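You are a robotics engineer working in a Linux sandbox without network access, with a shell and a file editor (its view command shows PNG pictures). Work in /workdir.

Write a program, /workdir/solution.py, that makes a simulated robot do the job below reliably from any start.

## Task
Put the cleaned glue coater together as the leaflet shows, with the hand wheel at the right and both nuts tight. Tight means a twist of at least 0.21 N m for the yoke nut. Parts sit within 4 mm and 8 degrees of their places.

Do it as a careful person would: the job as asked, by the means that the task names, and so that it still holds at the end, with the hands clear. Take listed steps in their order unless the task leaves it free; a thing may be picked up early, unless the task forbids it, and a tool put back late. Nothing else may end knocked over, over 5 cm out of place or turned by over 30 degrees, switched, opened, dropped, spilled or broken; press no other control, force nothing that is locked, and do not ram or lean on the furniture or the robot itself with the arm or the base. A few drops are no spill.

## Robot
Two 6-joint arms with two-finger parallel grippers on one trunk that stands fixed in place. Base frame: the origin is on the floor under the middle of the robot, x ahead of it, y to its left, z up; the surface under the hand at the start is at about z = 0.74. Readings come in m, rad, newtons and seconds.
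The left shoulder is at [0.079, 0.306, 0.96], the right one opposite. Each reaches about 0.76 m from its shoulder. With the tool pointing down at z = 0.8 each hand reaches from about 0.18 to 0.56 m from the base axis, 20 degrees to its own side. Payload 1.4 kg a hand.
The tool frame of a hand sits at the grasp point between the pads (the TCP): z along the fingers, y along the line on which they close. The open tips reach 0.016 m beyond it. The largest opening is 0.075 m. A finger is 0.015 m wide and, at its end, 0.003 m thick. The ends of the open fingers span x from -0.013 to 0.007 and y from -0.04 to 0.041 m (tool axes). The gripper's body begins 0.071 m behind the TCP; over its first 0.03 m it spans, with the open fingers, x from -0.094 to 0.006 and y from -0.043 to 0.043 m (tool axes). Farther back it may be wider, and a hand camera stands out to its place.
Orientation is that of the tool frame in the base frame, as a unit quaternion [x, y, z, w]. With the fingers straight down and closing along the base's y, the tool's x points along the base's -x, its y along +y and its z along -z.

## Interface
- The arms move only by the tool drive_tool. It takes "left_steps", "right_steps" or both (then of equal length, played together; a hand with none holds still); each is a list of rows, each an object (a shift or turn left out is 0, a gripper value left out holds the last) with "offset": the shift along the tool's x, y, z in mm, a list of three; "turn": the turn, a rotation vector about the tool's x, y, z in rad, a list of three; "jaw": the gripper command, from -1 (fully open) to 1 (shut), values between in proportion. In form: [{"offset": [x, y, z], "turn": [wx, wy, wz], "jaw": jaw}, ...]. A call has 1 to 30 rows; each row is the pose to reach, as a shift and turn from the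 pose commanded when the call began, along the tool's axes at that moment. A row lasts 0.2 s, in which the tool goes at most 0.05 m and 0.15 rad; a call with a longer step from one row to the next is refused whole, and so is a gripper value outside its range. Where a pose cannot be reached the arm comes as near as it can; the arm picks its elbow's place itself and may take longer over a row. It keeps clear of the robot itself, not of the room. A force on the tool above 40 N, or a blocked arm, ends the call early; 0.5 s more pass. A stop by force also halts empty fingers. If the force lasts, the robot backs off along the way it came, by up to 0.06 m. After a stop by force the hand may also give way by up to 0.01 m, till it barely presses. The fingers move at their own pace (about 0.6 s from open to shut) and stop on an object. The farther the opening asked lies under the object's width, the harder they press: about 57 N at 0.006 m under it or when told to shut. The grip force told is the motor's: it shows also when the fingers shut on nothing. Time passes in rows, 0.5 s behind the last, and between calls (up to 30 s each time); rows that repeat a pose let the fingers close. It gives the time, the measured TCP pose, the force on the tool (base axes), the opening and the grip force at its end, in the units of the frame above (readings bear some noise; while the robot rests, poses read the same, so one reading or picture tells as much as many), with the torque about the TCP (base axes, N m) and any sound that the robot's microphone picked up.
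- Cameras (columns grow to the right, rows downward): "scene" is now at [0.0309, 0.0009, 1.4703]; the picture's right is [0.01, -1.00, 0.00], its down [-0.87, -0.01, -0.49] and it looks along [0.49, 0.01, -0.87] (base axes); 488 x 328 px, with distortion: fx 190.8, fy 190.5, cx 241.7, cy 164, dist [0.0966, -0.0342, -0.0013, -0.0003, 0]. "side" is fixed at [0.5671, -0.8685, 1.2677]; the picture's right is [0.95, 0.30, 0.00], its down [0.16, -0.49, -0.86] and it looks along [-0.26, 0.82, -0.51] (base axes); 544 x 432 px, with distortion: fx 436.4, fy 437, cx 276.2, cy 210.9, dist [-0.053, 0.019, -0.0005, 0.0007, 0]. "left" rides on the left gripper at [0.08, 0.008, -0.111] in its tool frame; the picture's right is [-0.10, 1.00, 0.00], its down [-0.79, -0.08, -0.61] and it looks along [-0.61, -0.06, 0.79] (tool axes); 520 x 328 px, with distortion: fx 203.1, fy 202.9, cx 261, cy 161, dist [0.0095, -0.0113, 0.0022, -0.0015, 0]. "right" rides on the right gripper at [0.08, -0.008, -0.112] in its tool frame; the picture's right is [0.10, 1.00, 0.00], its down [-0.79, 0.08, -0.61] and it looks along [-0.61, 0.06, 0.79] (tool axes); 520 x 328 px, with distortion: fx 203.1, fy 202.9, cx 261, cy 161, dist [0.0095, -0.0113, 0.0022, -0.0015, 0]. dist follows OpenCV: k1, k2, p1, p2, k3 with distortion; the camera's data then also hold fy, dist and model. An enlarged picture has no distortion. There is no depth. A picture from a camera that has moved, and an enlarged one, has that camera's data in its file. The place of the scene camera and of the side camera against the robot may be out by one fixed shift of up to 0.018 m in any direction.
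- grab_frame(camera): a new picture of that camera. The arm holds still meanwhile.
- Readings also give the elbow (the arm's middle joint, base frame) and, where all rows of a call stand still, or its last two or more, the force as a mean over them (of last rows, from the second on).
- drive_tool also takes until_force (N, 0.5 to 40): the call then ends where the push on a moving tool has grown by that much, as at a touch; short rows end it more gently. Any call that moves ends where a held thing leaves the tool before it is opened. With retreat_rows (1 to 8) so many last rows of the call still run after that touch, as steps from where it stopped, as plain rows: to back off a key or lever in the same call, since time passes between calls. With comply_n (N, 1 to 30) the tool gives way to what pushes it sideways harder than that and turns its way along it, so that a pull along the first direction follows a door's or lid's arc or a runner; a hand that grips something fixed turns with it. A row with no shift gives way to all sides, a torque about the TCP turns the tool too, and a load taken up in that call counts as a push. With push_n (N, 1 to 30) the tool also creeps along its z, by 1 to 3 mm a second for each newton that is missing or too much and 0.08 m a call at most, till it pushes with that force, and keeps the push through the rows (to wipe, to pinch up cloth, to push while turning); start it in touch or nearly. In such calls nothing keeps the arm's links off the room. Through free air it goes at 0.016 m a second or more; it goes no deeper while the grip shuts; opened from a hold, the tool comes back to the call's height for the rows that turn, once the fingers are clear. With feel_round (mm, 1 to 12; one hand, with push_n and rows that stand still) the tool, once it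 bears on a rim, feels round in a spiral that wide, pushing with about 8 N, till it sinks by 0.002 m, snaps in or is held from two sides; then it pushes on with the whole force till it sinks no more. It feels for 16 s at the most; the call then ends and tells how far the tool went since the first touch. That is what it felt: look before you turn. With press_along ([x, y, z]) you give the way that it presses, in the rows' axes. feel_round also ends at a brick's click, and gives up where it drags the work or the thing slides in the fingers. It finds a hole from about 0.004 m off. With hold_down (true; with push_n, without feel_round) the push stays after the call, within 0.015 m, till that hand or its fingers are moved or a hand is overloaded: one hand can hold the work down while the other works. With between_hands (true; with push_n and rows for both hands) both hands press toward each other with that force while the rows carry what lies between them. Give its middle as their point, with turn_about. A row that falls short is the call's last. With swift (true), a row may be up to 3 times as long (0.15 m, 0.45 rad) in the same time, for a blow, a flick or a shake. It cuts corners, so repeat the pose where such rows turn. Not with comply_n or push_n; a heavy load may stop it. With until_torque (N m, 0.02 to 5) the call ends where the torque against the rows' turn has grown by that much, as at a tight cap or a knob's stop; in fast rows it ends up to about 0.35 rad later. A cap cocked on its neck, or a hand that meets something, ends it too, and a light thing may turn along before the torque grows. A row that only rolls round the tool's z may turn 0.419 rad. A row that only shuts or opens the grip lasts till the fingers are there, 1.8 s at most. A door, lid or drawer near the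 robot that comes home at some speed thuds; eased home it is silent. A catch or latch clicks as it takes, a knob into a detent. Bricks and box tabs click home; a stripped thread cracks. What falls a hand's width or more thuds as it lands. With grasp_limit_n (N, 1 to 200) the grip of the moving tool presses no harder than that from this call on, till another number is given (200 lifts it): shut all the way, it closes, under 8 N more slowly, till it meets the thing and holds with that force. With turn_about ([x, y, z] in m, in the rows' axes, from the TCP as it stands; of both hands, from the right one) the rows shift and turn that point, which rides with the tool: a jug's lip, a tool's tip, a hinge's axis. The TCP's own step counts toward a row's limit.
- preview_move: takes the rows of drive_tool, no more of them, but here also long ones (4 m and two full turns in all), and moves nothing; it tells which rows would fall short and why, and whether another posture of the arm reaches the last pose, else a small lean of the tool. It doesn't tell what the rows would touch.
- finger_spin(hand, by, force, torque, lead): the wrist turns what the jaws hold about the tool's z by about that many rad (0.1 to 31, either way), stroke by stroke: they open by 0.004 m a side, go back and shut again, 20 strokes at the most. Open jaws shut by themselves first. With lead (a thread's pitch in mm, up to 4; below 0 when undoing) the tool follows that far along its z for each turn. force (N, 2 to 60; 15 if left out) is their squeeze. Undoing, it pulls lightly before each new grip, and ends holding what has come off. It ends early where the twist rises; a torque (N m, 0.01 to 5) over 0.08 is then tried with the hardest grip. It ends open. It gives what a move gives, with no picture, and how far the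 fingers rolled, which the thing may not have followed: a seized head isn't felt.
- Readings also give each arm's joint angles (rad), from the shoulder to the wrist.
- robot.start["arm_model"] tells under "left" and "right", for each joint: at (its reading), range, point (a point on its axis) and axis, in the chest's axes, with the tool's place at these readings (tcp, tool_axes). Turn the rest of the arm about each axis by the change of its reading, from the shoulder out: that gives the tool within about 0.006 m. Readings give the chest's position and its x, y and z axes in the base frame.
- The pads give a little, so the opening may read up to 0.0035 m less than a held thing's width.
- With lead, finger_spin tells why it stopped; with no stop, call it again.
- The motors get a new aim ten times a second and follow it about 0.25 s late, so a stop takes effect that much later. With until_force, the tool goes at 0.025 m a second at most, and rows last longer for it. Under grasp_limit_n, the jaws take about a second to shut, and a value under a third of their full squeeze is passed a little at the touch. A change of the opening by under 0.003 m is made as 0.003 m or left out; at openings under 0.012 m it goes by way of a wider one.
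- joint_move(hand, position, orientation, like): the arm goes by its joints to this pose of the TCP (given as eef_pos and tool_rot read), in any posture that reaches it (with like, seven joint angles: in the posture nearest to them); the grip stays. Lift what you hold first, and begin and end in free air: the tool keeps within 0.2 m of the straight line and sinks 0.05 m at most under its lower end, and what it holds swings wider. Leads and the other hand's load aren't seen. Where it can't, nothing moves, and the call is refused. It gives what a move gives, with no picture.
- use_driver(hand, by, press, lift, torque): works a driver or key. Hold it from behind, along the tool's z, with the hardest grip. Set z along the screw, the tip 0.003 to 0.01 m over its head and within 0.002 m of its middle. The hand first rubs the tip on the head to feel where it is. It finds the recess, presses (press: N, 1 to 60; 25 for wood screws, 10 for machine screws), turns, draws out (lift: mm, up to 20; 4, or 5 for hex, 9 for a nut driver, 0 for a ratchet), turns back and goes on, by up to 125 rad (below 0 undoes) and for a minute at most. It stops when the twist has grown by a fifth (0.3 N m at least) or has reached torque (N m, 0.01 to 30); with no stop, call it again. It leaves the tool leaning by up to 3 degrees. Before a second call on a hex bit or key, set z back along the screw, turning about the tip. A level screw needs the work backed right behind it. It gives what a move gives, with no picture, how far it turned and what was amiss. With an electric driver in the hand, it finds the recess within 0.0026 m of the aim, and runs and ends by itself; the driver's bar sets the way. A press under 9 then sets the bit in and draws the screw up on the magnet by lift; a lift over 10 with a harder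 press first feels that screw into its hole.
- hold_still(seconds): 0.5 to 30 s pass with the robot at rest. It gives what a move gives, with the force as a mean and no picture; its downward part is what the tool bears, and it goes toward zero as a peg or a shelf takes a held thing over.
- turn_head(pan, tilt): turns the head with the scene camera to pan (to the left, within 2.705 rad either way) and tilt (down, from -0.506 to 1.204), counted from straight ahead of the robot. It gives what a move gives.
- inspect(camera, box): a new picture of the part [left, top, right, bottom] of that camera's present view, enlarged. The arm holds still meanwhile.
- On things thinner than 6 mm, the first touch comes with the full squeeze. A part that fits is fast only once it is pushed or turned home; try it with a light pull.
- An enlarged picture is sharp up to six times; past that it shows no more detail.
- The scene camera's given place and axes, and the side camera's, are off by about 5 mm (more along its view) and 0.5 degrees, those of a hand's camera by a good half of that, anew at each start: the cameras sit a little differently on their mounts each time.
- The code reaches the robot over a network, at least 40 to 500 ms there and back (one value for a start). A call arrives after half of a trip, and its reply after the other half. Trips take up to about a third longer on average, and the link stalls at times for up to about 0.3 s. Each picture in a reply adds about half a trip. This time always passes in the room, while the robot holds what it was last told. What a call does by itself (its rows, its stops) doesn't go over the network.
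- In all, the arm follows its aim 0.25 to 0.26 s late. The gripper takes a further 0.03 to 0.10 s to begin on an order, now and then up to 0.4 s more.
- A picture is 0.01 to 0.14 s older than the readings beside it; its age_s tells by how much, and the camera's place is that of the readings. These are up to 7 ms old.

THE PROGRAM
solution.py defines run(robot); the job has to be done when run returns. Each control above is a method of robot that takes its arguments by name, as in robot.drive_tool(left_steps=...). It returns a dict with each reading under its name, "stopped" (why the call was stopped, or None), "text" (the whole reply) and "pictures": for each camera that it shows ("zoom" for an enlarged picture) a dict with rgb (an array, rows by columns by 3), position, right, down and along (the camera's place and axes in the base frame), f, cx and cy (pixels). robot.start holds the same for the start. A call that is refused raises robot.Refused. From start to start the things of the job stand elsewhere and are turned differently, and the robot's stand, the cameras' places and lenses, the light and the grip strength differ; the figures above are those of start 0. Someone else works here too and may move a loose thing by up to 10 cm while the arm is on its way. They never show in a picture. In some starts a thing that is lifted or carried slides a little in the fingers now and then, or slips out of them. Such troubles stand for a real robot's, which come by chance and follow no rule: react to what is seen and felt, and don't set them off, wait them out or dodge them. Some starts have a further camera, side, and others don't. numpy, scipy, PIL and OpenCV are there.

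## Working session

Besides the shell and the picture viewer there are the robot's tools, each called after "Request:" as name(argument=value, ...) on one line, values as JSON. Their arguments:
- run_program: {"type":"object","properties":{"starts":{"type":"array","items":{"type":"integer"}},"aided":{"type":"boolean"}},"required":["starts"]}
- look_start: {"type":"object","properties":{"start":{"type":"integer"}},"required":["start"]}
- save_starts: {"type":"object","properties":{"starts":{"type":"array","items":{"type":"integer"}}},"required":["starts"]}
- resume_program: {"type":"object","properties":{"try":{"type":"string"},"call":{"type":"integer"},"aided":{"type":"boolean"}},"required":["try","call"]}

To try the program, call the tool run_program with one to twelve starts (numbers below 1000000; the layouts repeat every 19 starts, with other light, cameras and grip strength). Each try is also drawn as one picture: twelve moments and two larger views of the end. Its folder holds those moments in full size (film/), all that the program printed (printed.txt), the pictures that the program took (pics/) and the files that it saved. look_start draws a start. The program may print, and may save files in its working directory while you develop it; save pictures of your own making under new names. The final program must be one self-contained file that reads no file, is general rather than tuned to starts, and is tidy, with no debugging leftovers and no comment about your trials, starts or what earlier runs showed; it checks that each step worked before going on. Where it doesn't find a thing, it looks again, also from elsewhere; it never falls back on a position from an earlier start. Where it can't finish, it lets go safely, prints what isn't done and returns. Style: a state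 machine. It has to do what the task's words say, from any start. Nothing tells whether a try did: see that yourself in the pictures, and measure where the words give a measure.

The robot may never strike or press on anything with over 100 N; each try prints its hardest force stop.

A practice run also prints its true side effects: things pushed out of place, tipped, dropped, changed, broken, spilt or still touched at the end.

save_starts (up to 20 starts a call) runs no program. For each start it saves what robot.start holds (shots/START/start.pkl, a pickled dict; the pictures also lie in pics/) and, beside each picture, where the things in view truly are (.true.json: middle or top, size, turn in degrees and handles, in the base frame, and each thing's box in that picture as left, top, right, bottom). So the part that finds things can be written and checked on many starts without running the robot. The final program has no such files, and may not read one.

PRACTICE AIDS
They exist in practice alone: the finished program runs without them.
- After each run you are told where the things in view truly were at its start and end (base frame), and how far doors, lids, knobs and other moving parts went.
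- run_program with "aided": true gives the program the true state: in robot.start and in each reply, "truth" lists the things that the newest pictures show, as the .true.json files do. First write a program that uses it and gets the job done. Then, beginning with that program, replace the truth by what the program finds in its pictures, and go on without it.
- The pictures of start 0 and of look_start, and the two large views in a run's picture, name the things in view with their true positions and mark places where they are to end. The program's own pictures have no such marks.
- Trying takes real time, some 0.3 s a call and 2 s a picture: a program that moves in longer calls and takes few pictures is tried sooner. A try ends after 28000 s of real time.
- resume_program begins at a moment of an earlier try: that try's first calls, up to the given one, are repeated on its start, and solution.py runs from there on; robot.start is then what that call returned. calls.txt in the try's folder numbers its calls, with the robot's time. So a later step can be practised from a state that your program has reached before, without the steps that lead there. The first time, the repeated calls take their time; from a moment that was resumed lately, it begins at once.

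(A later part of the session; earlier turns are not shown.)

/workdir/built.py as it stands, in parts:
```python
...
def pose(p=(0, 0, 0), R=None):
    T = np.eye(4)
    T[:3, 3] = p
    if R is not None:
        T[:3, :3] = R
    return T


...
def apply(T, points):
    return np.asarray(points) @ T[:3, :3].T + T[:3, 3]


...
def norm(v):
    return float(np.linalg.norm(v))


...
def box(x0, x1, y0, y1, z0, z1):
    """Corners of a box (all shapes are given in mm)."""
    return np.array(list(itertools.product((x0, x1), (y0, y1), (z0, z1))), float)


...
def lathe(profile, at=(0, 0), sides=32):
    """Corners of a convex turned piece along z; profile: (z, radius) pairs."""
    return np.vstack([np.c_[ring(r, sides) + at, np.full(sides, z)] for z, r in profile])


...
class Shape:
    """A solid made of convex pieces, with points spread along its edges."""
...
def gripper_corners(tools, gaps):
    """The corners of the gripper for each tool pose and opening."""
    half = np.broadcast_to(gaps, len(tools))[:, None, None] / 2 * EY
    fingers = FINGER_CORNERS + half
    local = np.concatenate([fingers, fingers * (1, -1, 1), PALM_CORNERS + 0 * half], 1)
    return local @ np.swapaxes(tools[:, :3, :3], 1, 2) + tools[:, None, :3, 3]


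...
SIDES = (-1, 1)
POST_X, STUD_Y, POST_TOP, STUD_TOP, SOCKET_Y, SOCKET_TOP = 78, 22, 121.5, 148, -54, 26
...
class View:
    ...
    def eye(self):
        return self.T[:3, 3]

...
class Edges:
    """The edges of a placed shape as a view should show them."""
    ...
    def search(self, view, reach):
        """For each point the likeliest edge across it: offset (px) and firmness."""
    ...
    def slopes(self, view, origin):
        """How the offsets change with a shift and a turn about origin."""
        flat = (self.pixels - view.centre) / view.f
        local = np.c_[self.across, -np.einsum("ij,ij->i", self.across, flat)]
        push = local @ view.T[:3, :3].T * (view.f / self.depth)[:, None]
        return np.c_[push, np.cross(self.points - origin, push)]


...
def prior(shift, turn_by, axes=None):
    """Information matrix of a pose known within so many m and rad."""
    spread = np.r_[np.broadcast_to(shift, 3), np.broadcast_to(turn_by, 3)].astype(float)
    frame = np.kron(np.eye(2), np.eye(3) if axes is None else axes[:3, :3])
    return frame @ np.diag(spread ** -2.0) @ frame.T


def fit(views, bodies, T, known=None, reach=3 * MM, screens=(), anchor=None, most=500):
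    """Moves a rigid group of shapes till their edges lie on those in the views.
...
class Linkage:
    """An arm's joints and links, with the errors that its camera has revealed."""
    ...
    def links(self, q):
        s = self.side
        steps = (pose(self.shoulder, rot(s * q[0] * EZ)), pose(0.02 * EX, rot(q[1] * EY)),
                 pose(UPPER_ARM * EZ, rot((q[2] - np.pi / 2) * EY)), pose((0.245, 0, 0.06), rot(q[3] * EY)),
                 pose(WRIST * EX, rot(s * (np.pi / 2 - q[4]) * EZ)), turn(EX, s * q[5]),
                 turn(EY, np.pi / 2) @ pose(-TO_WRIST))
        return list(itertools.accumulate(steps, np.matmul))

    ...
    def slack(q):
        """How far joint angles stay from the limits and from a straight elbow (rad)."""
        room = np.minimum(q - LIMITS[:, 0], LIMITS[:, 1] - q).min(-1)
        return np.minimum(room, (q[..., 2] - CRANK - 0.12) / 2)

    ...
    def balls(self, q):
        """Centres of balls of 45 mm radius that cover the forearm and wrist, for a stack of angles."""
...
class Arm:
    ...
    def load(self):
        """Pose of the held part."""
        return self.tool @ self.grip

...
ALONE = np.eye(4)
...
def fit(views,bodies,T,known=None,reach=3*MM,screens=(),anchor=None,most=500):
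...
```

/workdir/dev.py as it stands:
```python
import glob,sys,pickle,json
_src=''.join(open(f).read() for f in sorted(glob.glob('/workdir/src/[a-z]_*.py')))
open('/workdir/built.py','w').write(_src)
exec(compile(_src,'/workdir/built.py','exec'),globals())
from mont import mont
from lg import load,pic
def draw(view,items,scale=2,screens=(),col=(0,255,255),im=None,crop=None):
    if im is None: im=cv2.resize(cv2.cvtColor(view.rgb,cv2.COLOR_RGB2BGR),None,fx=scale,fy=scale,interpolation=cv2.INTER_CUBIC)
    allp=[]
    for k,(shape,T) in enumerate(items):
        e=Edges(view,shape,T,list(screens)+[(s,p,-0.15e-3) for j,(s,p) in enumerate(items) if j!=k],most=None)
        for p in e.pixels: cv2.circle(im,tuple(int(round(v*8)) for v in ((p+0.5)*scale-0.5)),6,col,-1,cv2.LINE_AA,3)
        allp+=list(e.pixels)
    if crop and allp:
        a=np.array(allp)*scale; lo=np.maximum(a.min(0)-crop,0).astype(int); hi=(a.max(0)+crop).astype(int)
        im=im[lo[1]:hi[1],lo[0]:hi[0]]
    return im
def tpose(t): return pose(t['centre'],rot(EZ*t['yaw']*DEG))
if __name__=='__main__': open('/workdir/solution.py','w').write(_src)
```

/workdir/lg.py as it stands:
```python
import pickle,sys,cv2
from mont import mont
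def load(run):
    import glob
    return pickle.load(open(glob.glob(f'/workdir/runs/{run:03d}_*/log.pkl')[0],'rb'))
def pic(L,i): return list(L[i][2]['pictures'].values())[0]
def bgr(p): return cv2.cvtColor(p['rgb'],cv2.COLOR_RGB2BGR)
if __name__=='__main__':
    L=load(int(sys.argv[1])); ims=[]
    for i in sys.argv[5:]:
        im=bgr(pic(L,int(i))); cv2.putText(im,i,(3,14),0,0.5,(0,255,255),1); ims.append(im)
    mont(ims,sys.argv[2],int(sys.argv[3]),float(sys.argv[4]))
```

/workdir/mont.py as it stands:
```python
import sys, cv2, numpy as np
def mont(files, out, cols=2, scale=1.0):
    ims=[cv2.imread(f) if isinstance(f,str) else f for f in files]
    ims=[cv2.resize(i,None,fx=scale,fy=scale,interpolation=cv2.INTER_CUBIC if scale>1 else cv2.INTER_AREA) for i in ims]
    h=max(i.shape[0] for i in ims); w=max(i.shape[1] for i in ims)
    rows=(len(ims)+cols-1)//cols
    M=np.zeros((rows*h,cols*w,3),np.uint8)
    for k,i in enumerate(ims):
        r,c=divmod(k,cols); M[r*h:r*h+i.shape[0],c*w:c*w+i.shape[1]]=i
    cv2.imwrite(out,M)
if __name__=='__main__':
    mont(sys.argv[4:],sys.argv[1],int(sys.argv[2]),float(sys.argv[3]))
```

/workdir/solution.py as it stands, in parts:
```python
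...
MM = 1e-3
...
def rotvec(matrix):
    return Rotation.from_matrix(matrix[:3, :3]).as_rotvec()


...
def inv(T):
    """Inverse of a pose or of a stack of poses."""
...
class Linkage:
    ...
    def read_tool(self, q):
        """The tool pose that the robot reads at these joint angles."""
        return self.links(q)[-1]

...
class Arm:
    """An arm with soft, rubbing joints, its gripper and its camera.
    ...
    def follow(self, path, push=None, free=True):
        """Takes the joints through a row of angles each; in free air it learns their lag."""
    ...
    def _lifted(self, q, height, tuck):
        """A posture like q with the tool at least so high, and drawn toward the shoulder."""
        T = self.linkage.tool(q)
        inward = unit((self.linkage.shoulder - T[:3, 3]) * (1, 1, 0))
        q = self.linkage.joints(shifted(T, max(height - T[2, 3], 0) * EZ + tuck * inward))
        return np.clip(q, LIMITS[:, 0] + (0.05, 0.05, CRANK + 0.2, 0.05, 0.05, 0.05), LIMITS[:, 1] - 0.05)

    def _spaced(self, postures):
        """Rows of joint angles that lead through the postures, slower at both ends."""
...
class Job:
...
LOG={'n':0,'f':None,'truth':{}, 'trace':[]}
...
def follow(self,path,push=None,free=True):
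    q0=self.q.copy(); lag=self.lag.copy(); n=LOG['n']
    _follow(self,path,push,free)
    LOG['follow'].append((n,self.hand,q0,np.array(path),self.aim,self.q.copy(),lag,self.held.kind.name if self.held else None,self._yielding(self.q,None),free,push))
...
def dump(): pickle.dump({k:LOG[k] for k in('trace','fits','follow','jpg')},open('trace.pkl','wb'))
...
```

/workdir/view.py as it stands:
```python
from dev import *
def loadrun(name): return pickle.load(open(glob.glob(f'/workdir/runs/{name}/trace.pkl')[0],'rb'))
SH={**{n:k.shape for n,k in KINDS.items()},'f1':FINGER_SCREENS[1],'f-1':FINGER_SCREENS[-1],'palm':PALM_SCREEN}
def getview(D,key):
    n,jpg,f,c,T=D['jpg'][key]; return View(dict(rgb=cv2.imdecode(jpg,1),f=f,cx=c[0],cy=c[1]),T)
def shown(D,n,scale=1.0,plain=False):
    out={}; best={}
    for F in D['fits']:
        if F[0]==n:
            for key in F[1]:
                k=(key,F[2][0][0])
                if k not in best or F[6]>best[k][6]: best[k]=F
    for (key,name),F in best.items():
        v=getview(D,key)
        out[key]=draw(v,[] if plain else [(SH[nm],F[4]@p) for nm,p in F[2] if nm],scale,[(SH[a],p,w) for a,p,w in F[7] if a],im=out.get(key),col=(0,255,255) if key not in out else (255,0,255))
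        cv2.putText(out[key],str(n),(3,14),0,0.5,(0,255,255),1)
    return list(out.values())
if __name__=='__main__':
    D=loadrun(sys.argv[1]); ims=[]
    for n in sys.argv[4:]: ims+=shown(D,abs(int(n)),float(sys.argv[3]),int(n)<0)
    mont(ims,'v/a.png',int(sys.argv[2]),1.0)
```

View /workdir/v/a.png

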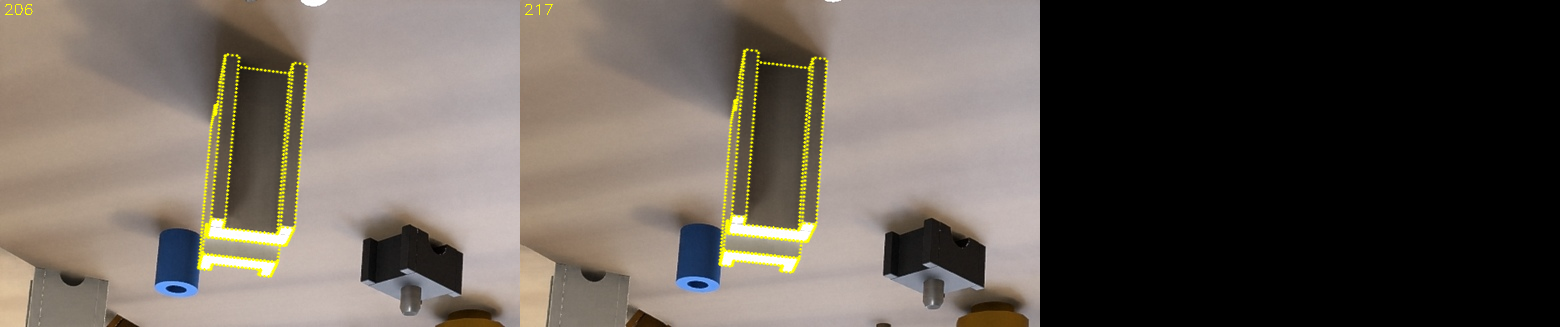

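```bash
cd /workdir && cat > /tmp/a.py <<'E'
from view import *
for r in ('012_start9','012_start0','012_start11'):
    D=loadrun(r); bad={'left':False,'right':False}; c=0
    for n,hand,q0,path,aim,q,lag,held,yl,free,push in D['follow']:
        if aim is None: continue
        e=(aim-q-yl)*1000; b=np.abs(e).max()>48
        if b and not bad[hand] and c<5: print(r,n,hand,held,len(path),e.round(0),'q0',q0.round(2),'q',q.round(2),'minslack',Linkage.slack(path).min().round(3)); c+=1
        bad[hand]=b
D=loadrun('012_start0')
print(set(k for t in D['trace'] for k in t[2]))
E
OMP_NUM_THREADS=1 python3 /tmp/a.py 2>/dev/null; grep -v -E "^[0-9]+ [0-9.]+ s (drive_tool|inspect|grab_frame|joint_move)$" runs/012_start0/calls.txt | head; ls runs/012_start0
```

```text
012_start9 150 right lower bearing 12 [-24.  60.  37. -44. -73.   7.] q0 [0.89 0.92 1.01 0.64 2.23 0.73] q [0.91 0.91 1.13 0.44 2.32 0.68] minslack 0.332
012_start9 244 left None 34 [   0.   73.   90. -136.   17.   -2.] q0 [-1.06 -0.26  1.86  1.05  1.57 -0.  ] q [ 1.37  0.98  0.99  1.13  2.06 -1.57] minslack 0.294
012_start0 80 right None 11 [ -47.  141.  -15. -154.  -15.  -48.] q0 [1.01 0.49 1.9  0.52 1.91 0.91] q [1.   0.51 1.91 0.47 1.91 0.9 ] minslack 0.771
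012_start0 264 right None 12 [  54.  101.   35. -137.   34.   -8.] q0 [-0.67  0.75  2.04  0.6   0.85  1.11] q [-0.62  0.7   2.24  0.29  0.8   1.42] minslack 0.661
012_start0 355 right None 10 [ 8. 44. -1. 57. 32.  3.] q0 [-0.1   0.43  2.44 -0.47  1.19 -0.4 ] q [-0.05  0.63  2.31 -0.66  1.25 -0.35] minslack 0.627
012_start0 365 right upper bearing 5 [  25.  -40.  -18. -132.  -75.   29.] q0 [0.58 0.58 1.67 0.34 2.14 0.48] q [0.57 0.5  1.73 0.26 2.1  0.47] minslack 0.66
012_start11 111 left lower bearing 10 [ 15.  62.  30. -70.  18. -17.] q0 [ 0.14  0.45  1.83  0.71  0.63 -1.39] q [ 0.13  0.48  1.88  0.62  0.6  -1.37] minslack 0.596
012_start11 184 left steel roller 8 [ -4.  35.  43. -54.  47.  -0.] q0 [0.37 0.82 1.41 0.67 1.63 0.35] q [0.37 0.82 1.42 0.66 1.63 0.35] minslack 0.526
012_start11 187 left steel roller 8 [ -6.  40.  34. -49.  62.   1.] q0 [0.37 0.81 1.43 0.64 1.63 0.35] q [0.37 0.81 1.44 0.63 1.64 0.35] minslack 0.537
{'1.71 times; it has an f, cx and cy of its own', '1.70 times; it has an f, cx and cy of its own', '1.31 times; it has an f, cx and cy of its own', 'chest position', '0.94 times; it has an f, cx and cy of its own', '1.63 times; it has an f, cx and cy of its own', 'left_mean force', '5.47 times; it has an f, cx and cy of its own', '4.66 times; it has an f, cx and cy of its own', '3.96 times; it has an f, cx and cy of its own', '5.15 times; it has an f, cx and cy of its own', 'right_finger_gap', '1.60 times; it has an f, cx and cy of its own', 'right_grasp_force', '2.48 times; it has an f, cx and cy of its own', '1.38 times; it has an f, cx and cy of its own', '5.58 times; it has an f, cx and cy of its own', '2.16 times; it has an f, cx and cy of its own', '1.99 times; it has an f, cx and cy of its own', '3.08 times; it has an f, cx and cy of its own',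 '5.09 times; it has an f, cx and cy of its own', 'truth', 'right_joint angles', '2.28 times; it has an f, cx and cy of its own', 'left_joint angles', '2.03 times; it has an f, cx and cy of its own', '1.61 times; it has an f, cx and cy of its own', 'left_moment', 'right_tool_rot', '1.30 times; it has an f, cx and cy of its own', 'stopped in row 3 (right hand)', '1.46 times; it has an f, cx and cy of its own', "right joints allow a turn about the tool's z of", '5.77 times; it has an f, cx and cy of its own', '5.34 times; it has an f, cx and cy of its own', '3.76 times; it has an f, cx and cy of its own', '1.56 times; it has an f, cx and cy of its own', 'chest axes', '3.33 times; it has an f, cx and cy of its own', 'taken', '5.07 times; it has an f, cx and cy of its own', '3.90 times; it has an f, cx and cy of its own', '4.80 times; it has an f, cx and cy of its own', '3.88 times; it has an f, cx and cy of its own', '1.49 times; it has an f, cx and cy of its own', '1.41 times; it has an f, cx and cy of its own', '5.83 times; it has an f, cx and cy of its own', 'right_force', 'right hand out of reach, approached as far as the arm can', '3.65 times; it has an f, cx and cy of its own', '5.42 times; it has an f, cx and cy of its own', '3.40 times; it has an f, cx and cy of its own', '2.07 times; it has an f, cx and cy of its own', '2.57 times; it has an f, cx and cy of its own', '1.95 times; it has an f, cx and cy of its own', '3.44 times; it has an f, cx and cy of its own', '5.03 times; it has an f, cx and cy of its own', '1.76 times; it has an f, cx and cy of its own', '2.23 times; it has an f, cx and cy of its own', '5.08 times; it has an f, cx and cy of its own', 'left_finger_gap', 'stopped', 'right_eef_pos', '4.07 times; it has an f, cx and cy of its own', '5.02 times; it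 has an f, cx and cy of its own', '2.44 times; it has an f, cx and cy of its own', '5.82 times; it has an f, cx and cy of its own', 'left_tool_rot', '1.42 times; it has an f, cx and cy of its own', '3.42 times; it has an f, cx and cy of its own', 'right_mean force', "left joints allow a turn about the tool's z of", '1.06 times; it has an f, cx and cy of its own', 'left_elbow', '5.64 times; it has an f, cx and cy of its own', '5.16 times; it has an f, cx and cy of its own', 'right_moment', '1.88 times; it has an f, cx and cy of its own', '2.38 times; it has an f, cx and cy of its own', 'left_eef_pos', 'head pan, tilt', '4.97 times; it has an f, cx and cy of its own', '2.36 times; it has an f, cx and cy of its own', '1.67 times; it has an f, cx and cy of its own', 'left_force', '3.74 times; it has an f, cx and cy of its own', 'left_grasp_force', 'clock', '5.06 times; it has an f, cx and cy of its own', '1.39 times; it has an f, cx and cy of its own', 'right_elbow', '5.41 times; it has an f, cx and cy of its own'}
5 11.8 s turn_head
calls.txt
film
film.png
notes.txt
pano.pkl
pics
printed.txt
solution.py
trace.pkl
```

```bash
cd /workdir && cat > /tmp/a.py <<'E'
from view import *
for r in ('012_start9','012_start0','012_start11'):
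    D=loadrun(r)
    for i,t in enumerate(D['trace']):
        for k,v in t[2].items():
            if 'out of reach' in k or 'short' in k: print(r,i,t[0],k,v,len(list(t[1].values())[0]))
D=loadrun('012_start9')
for n,hand,q0,path,aim,q,lag,held,yl,free,push in D['follow']:
    if 243<=n<=250: print(n,(aim-q-yl)*1000,q)
D=loadrun('012_start0')
for n,hand,q0,path,aim,q,lag,held,yl,free,push in D['follow']:
    if 77<=n<=88: print(n,hand,(aim-q-yl)*1000,q)
print([ (i,t[2].get('right_force')) for i,t in enumerate(D['trace']) if 78<=i<=84])
E
OMP_NUM_THREADS=1 python3 /tmp/a.py 2>/dev/null
```

```text
012_start9 245 drive_tool left hand out of reach, approached as far as the arm can row 27 (row 27: the arm would meet the robot's body; short by 0.022 m and 0.0 rad) 30
012_start9 259 drive_tool left hand out of reach, approached as far as the arm can row 3 (row 3: the arm would meet the robot's body; short by 0.02 m and 0.0 rad) 7
012_start9 262 drive_tool left hand out of reach, approached as far as the arm can row 2 (row 2: joint 4 at its end (1 is at the shoulder); short by 0.04 m and 0.035 rad) 5
012_start9 263 drive_tool left hand out of reach, approached as far as the arm can row 2 (row 2: joint 4 at its end (1 is at the shoulder); short by 0.013 m and 0.017 rad) 30
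012_start0 80 drive_tool right hand out of reach, approached as far as the arm can row 3 (row 3: the arm would meet the robot's body; short by 0.005 m and 0.0 rad) 12
243 [ -5.008  -1.911 -16.662   3.286   8.189 -11.147] [-1.047 -0.271  1.85   1.065  1.574  0.   ]
244 [   0.014   73.363   89.738 -135.975   17.403   -1.835] [ 1.367  0.976  0.986  1.126  2.061 -1.571]
248 [  -6.755   89.69    56.956 -125.293   -3.683   -9.251] [ 1.312  1.077  1.009  0.991  2.08  -1.637]
249 [  -2.118   93.89    51.156 -122.493   17.693    0.992] [ 1.312  1.077  1.019  0.984  2.082 -1.637]
250 [  -2.118   98.09    44.356 -114.693   17.693    0.992] [ 1.312  1.077  1.03   0.972  2.082 -1.637]
77 left [  1.041 -18.13   12.203  15.367  -8.8    -4.472] [-1.058 -0.25   1.847  1.044  1.569 -0.005]
78 right [ 0.955 13.679 -9.422 -1.552 12.757  9.958] [1.005 0.483 1.904 0.517 1.908 0.911]
80 right [ -46.951  140.946  -15.13  -153.93   -14.962  -48.284] [0.997 0.511 1.908 0.466 1.909 0.902]
81 right [ -44.151  146.146  -20.13  -155.13   -20.962  -47.484] [0.99  0.51  1.913 0.463 1.915 0.897]
82 right [ -48.351  143.346  -15.13  -160.33   -23.962  -46.684] [0.99  0.517 1.908 0.464 1.918 0.892]
83 right [ -41.551  142.546  -15.13  -156.53   -25.962  -43.884] [0.979 0.522 1.908 0.456 1.92  0.885]
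85 right [ -41.883   68.068   24.049 -153.446  -22.2    -37.648] [1.011 0.38  1.833 0.719 1.943 0.915]
87 right [ -22.869   22.657   93.988 -138.374  -46.275  -28.057] [ 0.555  0.775  0.768  1.312  1.246 -0.878]
[(78, [-1.8, -1.7, 0.3]), (79, None), (80, [0.3, -0.2, 1.3]), (81, [-0.5, -0.1, 1.0]), (82, [-0.1, 0.5, 1.5]), (83, [-0.6, -0.3, 0.3]), (84, [-0.5, -0.4, 1.0])]
```

```bash
cd /workdir && cat > ex/body.py <<'E'

def run(robot):
    LOG['f']=open('notes.txt','w'); job=Job(robot)
    for arm in job.arms:
        arm.follow(arm._spaced([arm.q,arm._lifted(arm.q,1.02,0),Arm.PARKED]))
    out=[]; rnd=np.random.default_rng(1)
    for arm in job.arms:
        L=arm.linkage
        arm.follow(arm._spaced([arm.q,np.array([-0.2,0.0,1.7,1.2,1.57,0])]))
        n=0
        while n<(260 if arm.hand=='right' else 60):
            q=rnd.uniform((0,-0.3,0.5,-0.9,0.6,-2),(0,1.3,2.8,1.5,2.5,2)); T=L.read_tool(q)
            if not(0.75<T[2,3]<1.08 and T[2,2]<0.1): continue
            qs=[np.r_[a,q[1:]] for a in np.r_[-0.2,np.linspace(0.1,1.78,29)]]
            back=inv(L.read_tool(arm.aim))
            rows=[{'offset':(S[:3,3]/MM).tolist(),'turn':rotvec(S).tolist()} for S in [back@L.read_tool(x) for x in qs]]
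            n+=1
            try: t=robot.preview_move(**{arm.hand+'_steps':rows})['text']
            except robot.Refused as e: t='REFUSED '+str(e)
            out.append((arm.hand,np.array(qs),t))
        arm.follow(arm._spaced([arm.q,Arm.PARKED]))
    pickle.dump(out,open('body.pkl','wb'))
E
OMP_NUM_THREADS=1 python3 dev.py && cat ex/body.py >> solution.py
```

```text
(no output)
```

Request:
run_program(starts=[9])

```text
start 9: the program ran to its end; ended at 99 s after 328 calls; force stops 0; side effects: none; picture: runs/013_start9/film.png
truly, at the start (base frame, m): coater frame middle [0.466, 0.019, 0.814], turned -95.0 degrees; glue trough middle [0.322, 0.409, 0.76], turned -58.0 degrees; feed table middle [0.325, 0.25, 0.773], turned 83.0 degrees; steel roller middle [0.426, 0.304, 0.777], turned -90.0 degrees; rubber roller middle [0.506, 0.315, 0.777], turned -90.0 degrees; yoke middle [0.58, 0.305, 0.761], turned -90.0 degrees; lower bearing middle [0.366, -0.353, 0.757], turned -158.0 degrees; middle bearing middle [0.328, -0.201, 0.77], turned 133.0 degrees; upper bearing middle [0.483, -0.453, 0.758], turned 4.0 degrees; spring sleeve middle [0.278, -0.393, 0.75], turned -124.0 degrees; lower bearing middle [0.435, -0.17, 0.757], turned -72.0 degrees; middle bearing middle [0.565, -0.487, 0.75], turned 70.0 degrees; upper bearing middle [0.426, -0.347, 0.761], turned -44.0 degrees; spring sleeve middle [0.518, -0.409, 0.759], turned 14.0 degrees; yoke nut middle [0.687, -0.29, 0.748], turned 162.0 degrees; yoke nut middle [0.756, -0.363, 0.748], turned -100.0 degrees
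truly, at the end (base frame, m): coater frame middle [0.466, 0.019, 0.814], turned -95.0 degrees; glue trough middle [0.322, 0.409, 0.76], turned -58.0 degrees; feed table middle [0.325, 0.25, 0.773], turned 83.0 degrees; steel roller middle [0.426, 0.304, 0.777], turned -90.0 degrees; rubber roller middle [0.506, 0.315, 0.777], turned -90.0 degrees; yoke middle [0.58, 0.305, 0.761], turned -90.0 degrees; lower bearing middle [0.366, -0.353, 0.757], turned -158.0 degrees; middle bearing middle [0.328, -0.201, 0.77], turned 133.0 degrees; upper bearing middle [0.483, -0.453, 0.758], turned 4.0 degrees; spring sleeve middle [0.278, -0.393, 0.75], turned -124.0 degrees; lower bearing middle [0.435, -0.17, 0.757], turned -72.0 degrees; middle bearing middle [0.565, -0.487, 0.75], turned 70.0 degrees; upper bearing middle [0.426, -0.347, 0.761], turned -44.0 degrees; spring sleeve middle [0.518, -0.409, 0.759], turned 14.0 degrees; yoke nut middle [0.687, -0.29, 0.748], turned 162.0 degrees; yoke nut middle [0.756, -0.363, 0.748], turned -100.0 degrees
```

```bash
cd /workdir && python3 - <<'E'
import pickle
o=pickle.load(open('runs/013_start9/body.pkl','rb'))
for h,q,t in o[:4]: print(q[0].round(2),t[:500],'\n')
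E
```

```text
[-0.2   1.22  0.83  1.38  1.19 -0.31] right hand would fall short: row 19, 20, 21, 22, 23, 24, 25, 26, 27, 28, 29, 30 (row 19: the arm would meet the robot's body; short by 0.012 m and 0.035 rad; no clear posture reaches the last pose from here) 

[-0.2   0.96  1.2   0.19  0.85 -0.39] right hand would fall short: row 20, 21, 22, 23, 24, 25, 26, 27, 28, 29, 30 (row 20: the arm would meet the robot's body; short by 0.011 m and 0.017 rad; no clear posture reaches the last pose from here) 

[-0.2   0.12  2.23 -0.23  1.52  1.92] right hand would fall short: row 29, 30 (row 29: the arm would meet the robot's body; short by 0.014 m and 0.035 rad; no clear posture reaches the last pose from here; it does with the tool turned by [0.052, 0.14, 0.209] rad about the base axes) 

[-0.2   0.86  1.74 -0.24  0.91  1.88] right hand would fall short: row 19, 20, 21, 22, 23, 24, 25, 26, 27, 28, 29, 30 (row 19: the arm would meet the robot's body; short by 0.028 m and 0.052 rad; no clear posture reaches the last pose from here) 
```

```bash
cd /workdir && cat > /tmp/a.py <<'E'
from dev import *
import re
from scipy.optimize import least_squares
o=pickle.load(open('runs/013_start9/body.pkl','rb'))
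D=[];other=0
for h,qs,t in o:
    m=re.search(r"\(row (\d+): the arm would meet the robot's body",t)
    if m and int(m.group(1))>2: D.append((h,qs[int(m.group(1))-2],qs[int(m.group(1))-1]))
    elif 'fall short' in t: other+=1; print(t[:30],t[t.find('('):][:90]) if other<6 else 0
    else: D.append((h,qs[-1],None))
print(len(D),other,sum(d[2] is None for d in D))
pickle.dump(D,open('body_d.pkl','wb'))
L=Linkage('right')
im=np.full((900,1500,3),255,np.uint8)
def P(p,k): return (int(350+p[1]*-1100+k*750),int(800-p[0]*1500))
for h,a,b in D:
    if b is None: continue
    q=(a+b)/2; ls=L.links(q); T=ls[-1]
    pts=np.array([ls[1][:3,3],ls[2][:3,3],ls[3][:3,3],ls[4][:3,3],apply(T,np.array([-0.044,0,-0.07])),T[:3,3]])
    k=int(pts[1,2]<1.17)
    for u,v in zip(pts,pts[1:]): cv2.line(im,P(u,k),P(v,k),(200,200,200),1)
    for p,c in zip(pts[1:],((0,0,255),(0,160,0),(255,0,0),(0,200,200),(0,0,0))): cv2.circle(im,P(p,k),2,c,-1)
for k in (0,1):
  for x in np.arange(0,0.5,0.1): cv2.line(im,P((x,-0.3),k),P((x,0.3),k),(255,200,200),1); cv2.putText(im,'%.1f'%x,P((x,0.3),k),0,0.5,(0,0,0))
  cv2.line(im,P((0,0),k),P((0.4,0),k),(255,200,200),1)
cv2.imwrite('v/a.png',cv2.resize(im[200:],None,fx=0.8,fy=0.8,interpolation=cv2.INTER_AREA))
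E
OMP_NUM_THREADS=1 python3 /tmp/a.py
```

```text
right hand would fall short: r (row 1: the arm would meet the robot's body; short by 0.018 m and 0.105 rad; no clear post
right hand would fall short: r (row 8: joint 3 at its end (1 is at the shoulder); short by 0.004 m and 1.798 rad; no clea
right hand would fall short: r (row 20: joint 6 at its end (1 is at the shoulder); short by 0.008 m and 2.059 rad; no cle
right hand would fall short: r (row 18: joint 6 at its end (1 is at the shoulder); short by 0.01 m and 2.321 rad; no clea
right hand would fall short: r (row 22: joint 4 at its end (1 is at the shoulder); short by 0.017 m and 4.014 rad; no cle
202 118 5
```

View /workdir/v/a.png

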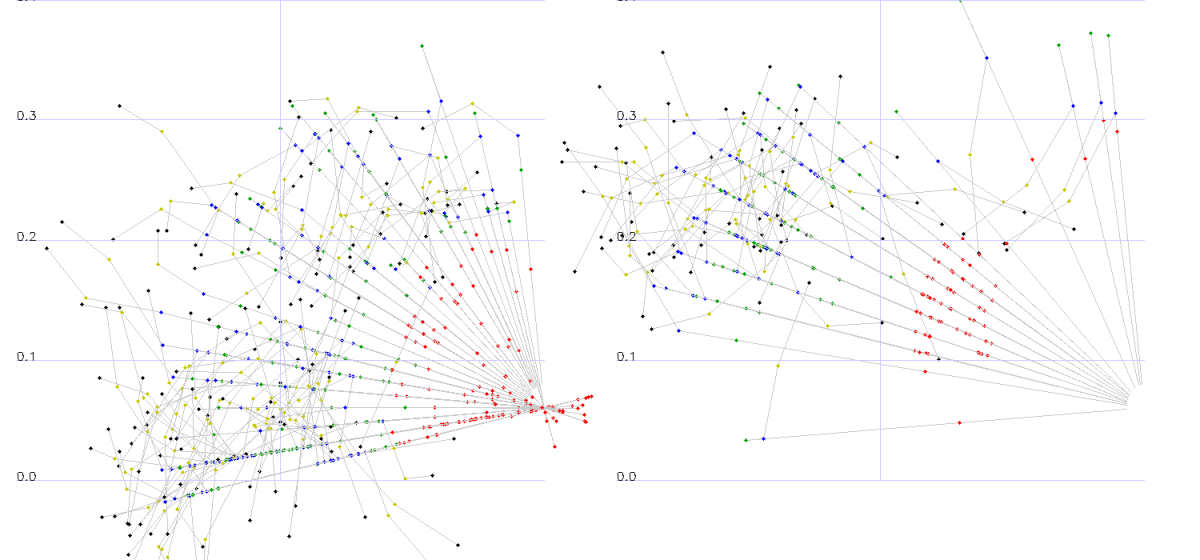

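```bash
cd /workdir && cat > /tmp/a.py <<'E'
from dev import *
from scipy.optimize import least_squares
D=pickle.load(open('body_d.pkl','rb'))
L=Linkage('right')
def pts(q):
    T=L.read_tool(q); g=gripper_corners(T[None],0.075)[0]; b=L.balls(q[None])[0]
    return g,b
A=[(pts(a),pts(b) if b is not None else None,h,a) for h,a,b in D]
def boxd(p,x,y,z):
    d=np.c_[p[:,0]-x,np.abs(p[:,1])-y,p[:,2]-z]; return np.linalg.norm(np.maximum(d,0),axis=1)+np.minimum(d.max(1),0)
def cyl(p,c,r,z):
    d=np.c_[np.hypot(p[:,0]-c[0],p[:,1]-c[1])-r,p[:,2]-z]; return np.linalg.norm(np.maximum(d,0),axis=1)+np.minimum(d.max(1),0)
def room(P,x,each=False):
    g,b=P; p=np.vstack([g,b]); r=np.r_[np.zeros(len(g)),np.full(len(b),x[7])]
    v=[(boxd(p,x[0],0.45,x[1])-r).min(),(cyl(p,(0.06,0.3),x[2],x[3])-r).min(),(cyl(p,(x[4],0),x[5],1.6)-r).min(),(cyl(g,(0.06,-0.3),x[2],x[3])).min()]
    return v if each else min(v)
def res(x): return np.array([min(room(a,x),0) if b is None else min(room(a,x),0)+max(room(b,x),0) for a,b,h,q in A])
best=None
for x0 in ([0.2,0.9,0.08,1.1,0.0,0.04,0,0.04],[0.15,0.95,0.08,1.1,0.0,0.04,0,0.04],[0.25,0.85,0.1,1.2,0.0,0.04,0,0.04]):
    r=least_squares(res,x0,loss='cauchy',f_scale=0.005,diff_step=1e-3); print(r.x,r.cost,np.percentile(np.abs(r.fun),[50,75,90,97])*1000)
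    if best is None or r.cost<best.cost: best=r
for (a,b,h,q),e in zip(A,best.fun):
    if abs(e)>0.012: print(h,q.round(2),round(e*1000),np.round(np.array(room(a,best.x,True))*1000),L.read_tool(q)[:3,3])
E
OMP_NUM_THREADS=1 python3 /tmp/a.py | head -40
```

```text
[ 0.159  0.862  0.125  0.725 -0.043  0.022  0.     0.038] 0.00043491820458838336 [0.    1.548 3.68  8.02 ]
[ 0.157  0.874  0.088  1.233 -0.135 -0.273  0.    -0.018] 0.004249300310011215 [ 4.755 25.309 52.146 86.204]
[ 0.157  0.874  0.088  1.2   -0.112 -0.257  0.    -0.135] 0.004249300310007766 [ 4.755 25.309 52.146 86.204]
right [1.72 0.4  1.46 0.8  1.19 0.05] -14 [ 76. 223. -14. 335.] [-0.07   0.127  0.968]
right [ 1.6  -0.24  2.27  1.38  1.03 -1.35] 41 [ 42. 359.  45. 184.] [ 0.007 -0.171  0.934]
right [ 1.6   0.8   1.28  1.33  2.23 -0.78] 14 [ 14. 169.  38. 281.] [0.176 0.077 0.905]
right [1.   0.92 1.84 0.07 0.77 1.43] -27 [-27.  58. 158. 240.] [0.161 0.134 0.761]
```

```bash
cd /workdir && cat >> /tmp/a.py <<'E'
x=best.x
for q in ((1.367,0.976,0.986,1.126,2.06,-1.57),(0.997,0.511,1.908,0.466,1.909,0.902)):
    q=np.array(q); print(np.array(room(pts(q),x,True))*1000, L.read_tool(q)[:3,3], pts(q)[0].min(0))
E
OMP_NUM_THREADS=1 python3 /tmp/a.py | tail -2
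```

```text
[  9.885 152.374 104.155 343.25 ] [0.276 0.165 0.87 ] [0.119 0.104 0.851]
[ 10.608 213.551 166.855 227.576] [0.291 0.016 0.805] [ 0.143 -0.05   0.788]
```

```bash
cd /workdir && cat > lagstat.py <<'E'
from view import *
rows=[]; runs=sys.argv[1:]
for r in runs:
    D=loadrun(r); bad=[i for i,t in enumerate(D['trace']) if any('out of reach' in k for k in t[2])]+[1e9]
    for n,hand,q0,path,aim,q,lag,held,yl,free,push in D['follow']:
        if aim is None or n>=bad[0]-3 or n<30: continue
        full=np.vstack([q0,path])
        for j in range(6):
            d=np.diff(full[:,j]); nz=np.flatnonzero(np.abs(d)>1.5e-4)
            if not len(nz): continue
            s=np.sign(d[nz[-1]]); k=nz[-1]
            while k>0 and d[k-1]*s>-1.5e-4: k-=1
            dist=(full[-1,j]-full[k,j])*s
            y=yl[j] if np.ndim(yl) else 0
            rows.append((r,hand,j,s,dist,(aim[j]-q[j]-y)*1000,(path[-1,j]-q[j])*1000*s,held,free,abs(d[-1])*1000,len(path),q[1],q[2]))
for j in range(6):
    print('joint',j+1,end=' ')
    for lo,hi in ((0.002,0.006),(0.006,0.015),(0.015,0.05),(0.05,0.2),(0.2,9)):
        a=[x for x in rows if x[2]==j and lo<x[4]<=hi and x[8] and x[7] in (None,'lower bearing','middle bearing')]
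        if len(a)>5: e=np.array([x[6] for x in a]); print(' | >%d: n%d %.1f sd %.1f'%(lo*1000,len(a),e.mean(),e.std()),end='')
    print()
for name in set(x[7] for x in rows if x[7]):
    print(name,np.array([np.mean([x[6]*x[3] for x in rows if x[7]==name and x[2]==j and x[8] and x[4]>0.01] or [0]) for j in range(6)]).round(1))
E
OMP_NUM_THREADS=1 python3 lagstat.py 012_start9 012_start0 012_start11 011_start9 2>/dev/null || OMP_NUM_THREADS=1 python3 lagstat.py 012_start9 012_start0 012_start11;  grep -E "^(12[0-9]|13[0-9]|14[0-9]) " runs/012_start9/notes.txt | grep -E "peck|seen|above" | sed 's/  */ /g'
```

```text
joint 1  | >2: n27 0.5 sd 2.3 | >6: n7 2.0 sd 2.3 | >15: n10 2.8 sd 2.4 | >50: n20 2.4 sd 2.1 | >200: n59 -1.2 sd 3.7
joint 2  | >2: n21 1.4 sd 3.7 | >15: n9 1.4 sd 5.0 | >50: n41 2.4 sd 7.4 | >200: n58 -2.1 sd 7.2
joint 3  | >2: n14 -0.7 sd 5.2 | >6: n11 -1.3 sd 3.4 | >15: n19 -2.2 sd 4.0 | >50: n31 0.1 sd 4.5 | >200: n57 0.4 sd 7.0
joint 4  | >2: n19 -2.5 sd 5.5 | >6: n10 -0.5 sd 4.5 | >15: n6 -4.0 sd 5.7 | >50: n42 -0.4 sd 5.4 | >200: n66 1.3 sd 5.5
joint 5  | >2: n26 -1.3 sd 3.0 | >6: n10 -0.2 sd 5.1 | >15: n14 0.2 sd 3.0 | >50: n14 -1.2 sd 4.3 | >200: n53 0.9 sd 3.7
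joint 6  | >2: n18 -1.5 sd 5.4 | >6: n8 -1.2 sd 2.4 | >15: n14 -0.3 sd 3.7 | >50: n12 0.2 sd 4.0 | >200: n60 -0.2 sd 3.7
middle bearing [-1.3  1.6 -0.8  0.9 -1.1  0.4]
lower bearing [ 0.2 -0.  -0.9  3.3  0.2 -0.1]
steel roller [ 0.3  4.8  3.6 -0.8  1.5 -1.4]
trough [-4.6 -1.4  0.6  1.   2.2 -0.8]
124 above [-0.6 1.5 21.1 0.3 0.9 -0.1]
128 peck 0 [ 0.1 1.7 3.3 -0.1 0.2 -0.2] [-0.4 2.2 -0.6 0.1 0.4 -0.2]
129 seen [-0.8 0.4 1.8 0.3 0.9 0.1]
131 peck 1 [ 0.3 1.5 5.9 0.1 -0.1 -0.3] [-0.2 2.1 0.6 0.4 0.1 -0.1]
132 seen [-1. 3.3 1.3 -0.4 -0.2 -0.3]
134 peck 2 [ 1.5 -1. 6. 0. 0.2 -0.2] [ 1.4 0.2 -0.5 0.4 0.2 -0.2]
135 seen [ 1. 1. 0.5 0.3 0.1 -0. ]
137 peck 3 [ 1.8 -2.5 2.8 -0.2 -0.3 -0.3] [ 1.1 -1.9 -2.9 -0.3 -0.5 -0.2]
138 seen [ 0.7 -4.2 -1.5 0.6 -1. -0.2]
140 peck 4 [ 0.5 -1. 2.3 -0.7 0.1 0.1] [-2. 1.1 1. -0.2 0.9 0.2]
141 seen [-2.3 2.2 2.4 -0.1 1.5 -0.1]
143 peck 5 [ 3.6 -1.3 3.5 -0.6 -0.9 0.2] [ 2.3 -0.2 -0.3 -0.3 -0.6 0.3]
144 seen [ 1.4 1. 1.6 -0.1 -0.1 1.3]
146 peck 6 [ 1. -0.7 6.4 -0.2 -0.2 -0.9] [-0.1 -0.2 1.6 -0. 0. -0.7]
147 seen [-0.7 0.1 2.8 0.3 -0.6 -0.8]
149 peck 7 [-0.5 -1.8 7. -0.3 0.2 -0.2] [ 1. -1. -0. -0.3 -0.1 -0. ]
```

```bash
cd /workdir && grep -E "TRUE" runs/012_start11/notes.txt | sed 's/  */ /g'; OMP_NUM_THREADS=1 python3 view.py 012_start11 3 1 -141 -144 -175 -201 -219 -228
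```

```text
93 TRUE glue trough [-0. -1. 25.] -1.0 0
166 TRUE glue trough [-0. -1. 25.] -1.0 0
166 TRUE lower bearing [-77. -0. 36.] -180.0 0
166 TRUE lower bearing [ 82. 3. 127.] 2.0 37
209 TRUE glue trough [ 1. 0. 25.] 0.0 0
209 TRUE steel roller [14. -3. 43.] -1.0 21
209 TRUE lower bearing [-77. -0. 36.] 179.0 0
209 TRUE lower bearing [80. 5. 43.] 0.0 90
```

```bash
cd /workdir && grep -E "frame|grip" runs/012_start11/notes.txt | awk '{print $1}' | tr '\n' ' '
```

```text
73 76 77 79 80 83 83 86 86 103 105 106 108 109 125 139 142 143 145 146 149 149 152 152 155 155 158 158 173 176 177 179 180 183 183 186 186 189 189 192 192 195 195 198 198 201 201 204 204 218 221 222 224 225 228 228 243 257 
```

```bash
cd /workdir && cat > refit.py <<'E'
from view import *
def samples(runs,name,minshare=0.55,maxn=30):
    out=[]
    for r in runs:
        D=loadrun(r); best={}
        for F in D['fits']:
            if F[2][0][0]==name and F[5]>minshare and (F[0] not in best or F[6]>best[F[0]][6]): best[F[0]]=F
        for F in best.values(): out.append((D,F))
    out=out[::max(1,len(out)//maxn)]
    return [([getview(D,k) for k in F[1]],F[4],[(SH[a],p,w) for a,p,w in F[7] if a]) for D,F in out]
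def adjust(build,P,S,free,iters=4,shift=0):
    P=dict(P); Ts=[s[1]@pose((0,0,shift)) for s in S]
    for it in range(iters):
        sh=build(P); H=np.zeros((len(free),)*2); g=np.zeros(len(free)); alts=[]
        for k in free:
            a=build({**P,k:P[k]+0.03}); i=cKDTree(np.c_[a.points,np.abs(a.tangents)*5e-3]).query(np.c_[sh.points,np.abs(sh.tangents)*5e-3])[1]
            dv=a.points[i]-sh.points; dv-=sh.tangents*np.sum(dv*sh.tangents,1)[:,None]; dv[np.linalg.norm(dv,axis=1)>1e-4]=0; alts.append(dv/0.03)
        shares=[]
        for n,(views,_,sc) in enumerate(S):
            f=fit(views,[(sh,ALONE)],Ts[n],prior(0.02,0.2),1e-3,sc,most=1000); Ts[n]=f.T; shares.append(f.share); A=[];w=[];o=[]
            for v in views:
                e=Edges(v,sh,f.T,sc,None)
                if not len(e): continue
                reach=max(3,(2.5e-3 if it<2 else 0.8e-3)*v.f/e.depth.mean()); off,firm=e.search(v,reach); J=e.slopes(v,f.T[:3,3])
                A.append(np.c_[J,np.array([np.sum(J[:,:3]*(d[e.index]@f.T[:3,:3].T),1) for d in alts]).T]); o.append(off); w.append(firm*e.weight/12/(1+(off/(reach/2.5))**2)**2)
            A=np.vstack(A);w=np.concatenate(w);o=np.concatenate(o); M=A.T@(A*w[:,None]); b=A.T@(w*o); K=np.linalg.inv(M[:6,:6]+prior(0.02,0.2))
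            H+=M[6:,6:]-M[6:,:6]@K@M[:6,6:]; g+=b[6:]-M[6:,:6]@K@b[:6]
        st=np.linalg.solve(H+np.eye(len(free))*2,g)
        for k,s in zip(free,st): P[k]+=s
        print(it,len(S),'share %.3f'%np.mean(shares),{k:round(float(P[k]),2) for k in free} if it>=iters-2 else '')
    print('sd',dict(zip(free,np.sqrt(np.diag(np.linalg.inv(H+np.eye(len(free))*2))).round(2).tolist())))
    return P,Ts
def frame(P):
    rounded, sharp = [box(-P['bx'], P['bx'], P['y0'], P['y1'], P['b0'], P['bz'])], []
    for s in SIDES:
        rounded.append(box((78-P['pw'])*s, (78+P['pw'])*s, -P['po'], P['po'], P['bz'], P['sill']))
        for t in SIDES:
            rounded.append(box((78-P['pw'])*s, (78+P['pw'])*s, P['pi']*t, P['po']*t, P['sill'], 124))
            radius, top = (P['sr'], P['st']) if s == t else (P['pr'], P['pt'])
            sharp.append(lathe(((124, radius), (top - P['tp'], radius), (top, P['tr'])), (POST_X * s, STUD_Y * t), 20))
        sharp += [box(-30, 30, P['ry']*s, P['ry2']*s, P['bz'], P['rz']), box(P['rx']*s, P['rx2']*s, -14.5, 14.5, P['bz'], P['rz']),
                  box(P['kx']*s, P['kx2']*s, P['ky']-P['kd2'], P['ky']+P['kd2'], P['bz'], P['kz']),
                  box(-P['kx'], P['kx'], P['ky']+P['kd']*s, P['ky']+P['kd2']*s, P['bz'], P['kz'])]
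    return Shape(rounded + sharp, spacing=2, rounding=[1.8] * len(rounded) + [0] * len(sharp))
F0=dict(bx=100,y0=-80.3,y1=44.7,b0=2.4,bz=14.4,pw=6,po=32,pi=12.2,sill=28.1,sr=3.7,st=149.5,pr=3.5,pt=135.9,tp=1.7,tr=2.5,ry=29.8,ry2=31.4,rx=60.3,rx2=61.9,rz=18.4,kx=20.3,kx2=24.5,ky=-54,kd=12.4,kd2=16.5,kz=28.4)
if __name__=='__main__':
    S=samples(['012_start9','012_start0','012_start11'],'coater frame',0.66,40)
    P,Ts=adjust(frame,F0,S,list(F0),5,-2.4e-3)
    sh=frame(P); ims=[draw(S[i][0][0],[(sh,Ts[i])],1.5,S[i][2]) for i in (8,12,len(S)-3,len(S)-1)]; mont(ims,'v/a.png',2,1)
E
OMP_NUM_THREADS=1 python3 refit.py
```

```text
0 67 share 0.709 
1 67 share 0.713 
2 67 share 0.712 
3 67 share 0.710 {'bx': 99.97, 'y0': -80.32, 'y1': 44.13, 'b0': 3.02, 'bz': 14.69, 'pw': 5.99, 'po': 31.91, 'pi': 12.22, 'sill': 28.35, 'sr': 3.84, 'st': 149.7, 'pr': 3.56, 'pt': 135.98, 'tp': 2.03, 'tr': 2.47, 'ry': 29.91, 'ry2': 31.52, 'rx': 60.64, 'rx2': 61.73, 'rz': 18.84, 'kx': 20.31, 'kx2': 24.54, 'ky': -53.95, 'kd': 12.41, 'kd2': 16.65, 'kz': 28.38}
4 67 share 0.710 {'bx': 99.97, 'y0': -80.31, 'y1': 44.12, 'b0': 3.05, 'bz': 14.69, 'pw': 5.99, 'po': 31.9, 'pi': 12.23, 'sill': 28.36, 'sr': 3.84, 'st': 149.7, 'pr': 3.56, 'pt': 135.96, 'tp': 2.01, 'tr': 2.48, 'ry': 29.98, 'ry2': 31.5, 'rx': 60.65, 'rx2': 61.71, 'rz': 18.85, 'kx': 20.31, 'kx2': 24.54, 'ky': -53.94, 'kd': 12.41, 'kd2': 16.65, 'kz': 28.38}
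sd {'bx': 0.05, 'y0': 0.06, 'y1': 0.07, 'b0': 0.12, 'bz': 0.09, 'pw': 0.02, 'po': 0.03, 'pi': 0.02, 'sill': 0.13, 'sr': 0.03, 'st': 0.11, 'pr': 0.04, 'pt': 0.1, 'tp': 0.11, 'tr': 0.06, 'ry': 0.08, 'ry2': 0.06, 'rx': 0.11, 'rx2': 0.07, 'rz': 0.12, 'kx': 0.05, 'kx2': 0.04, 'ky': 0.04, 'kd': 0.04, 'kd2': 0.03, 'kz': 0.09}
```

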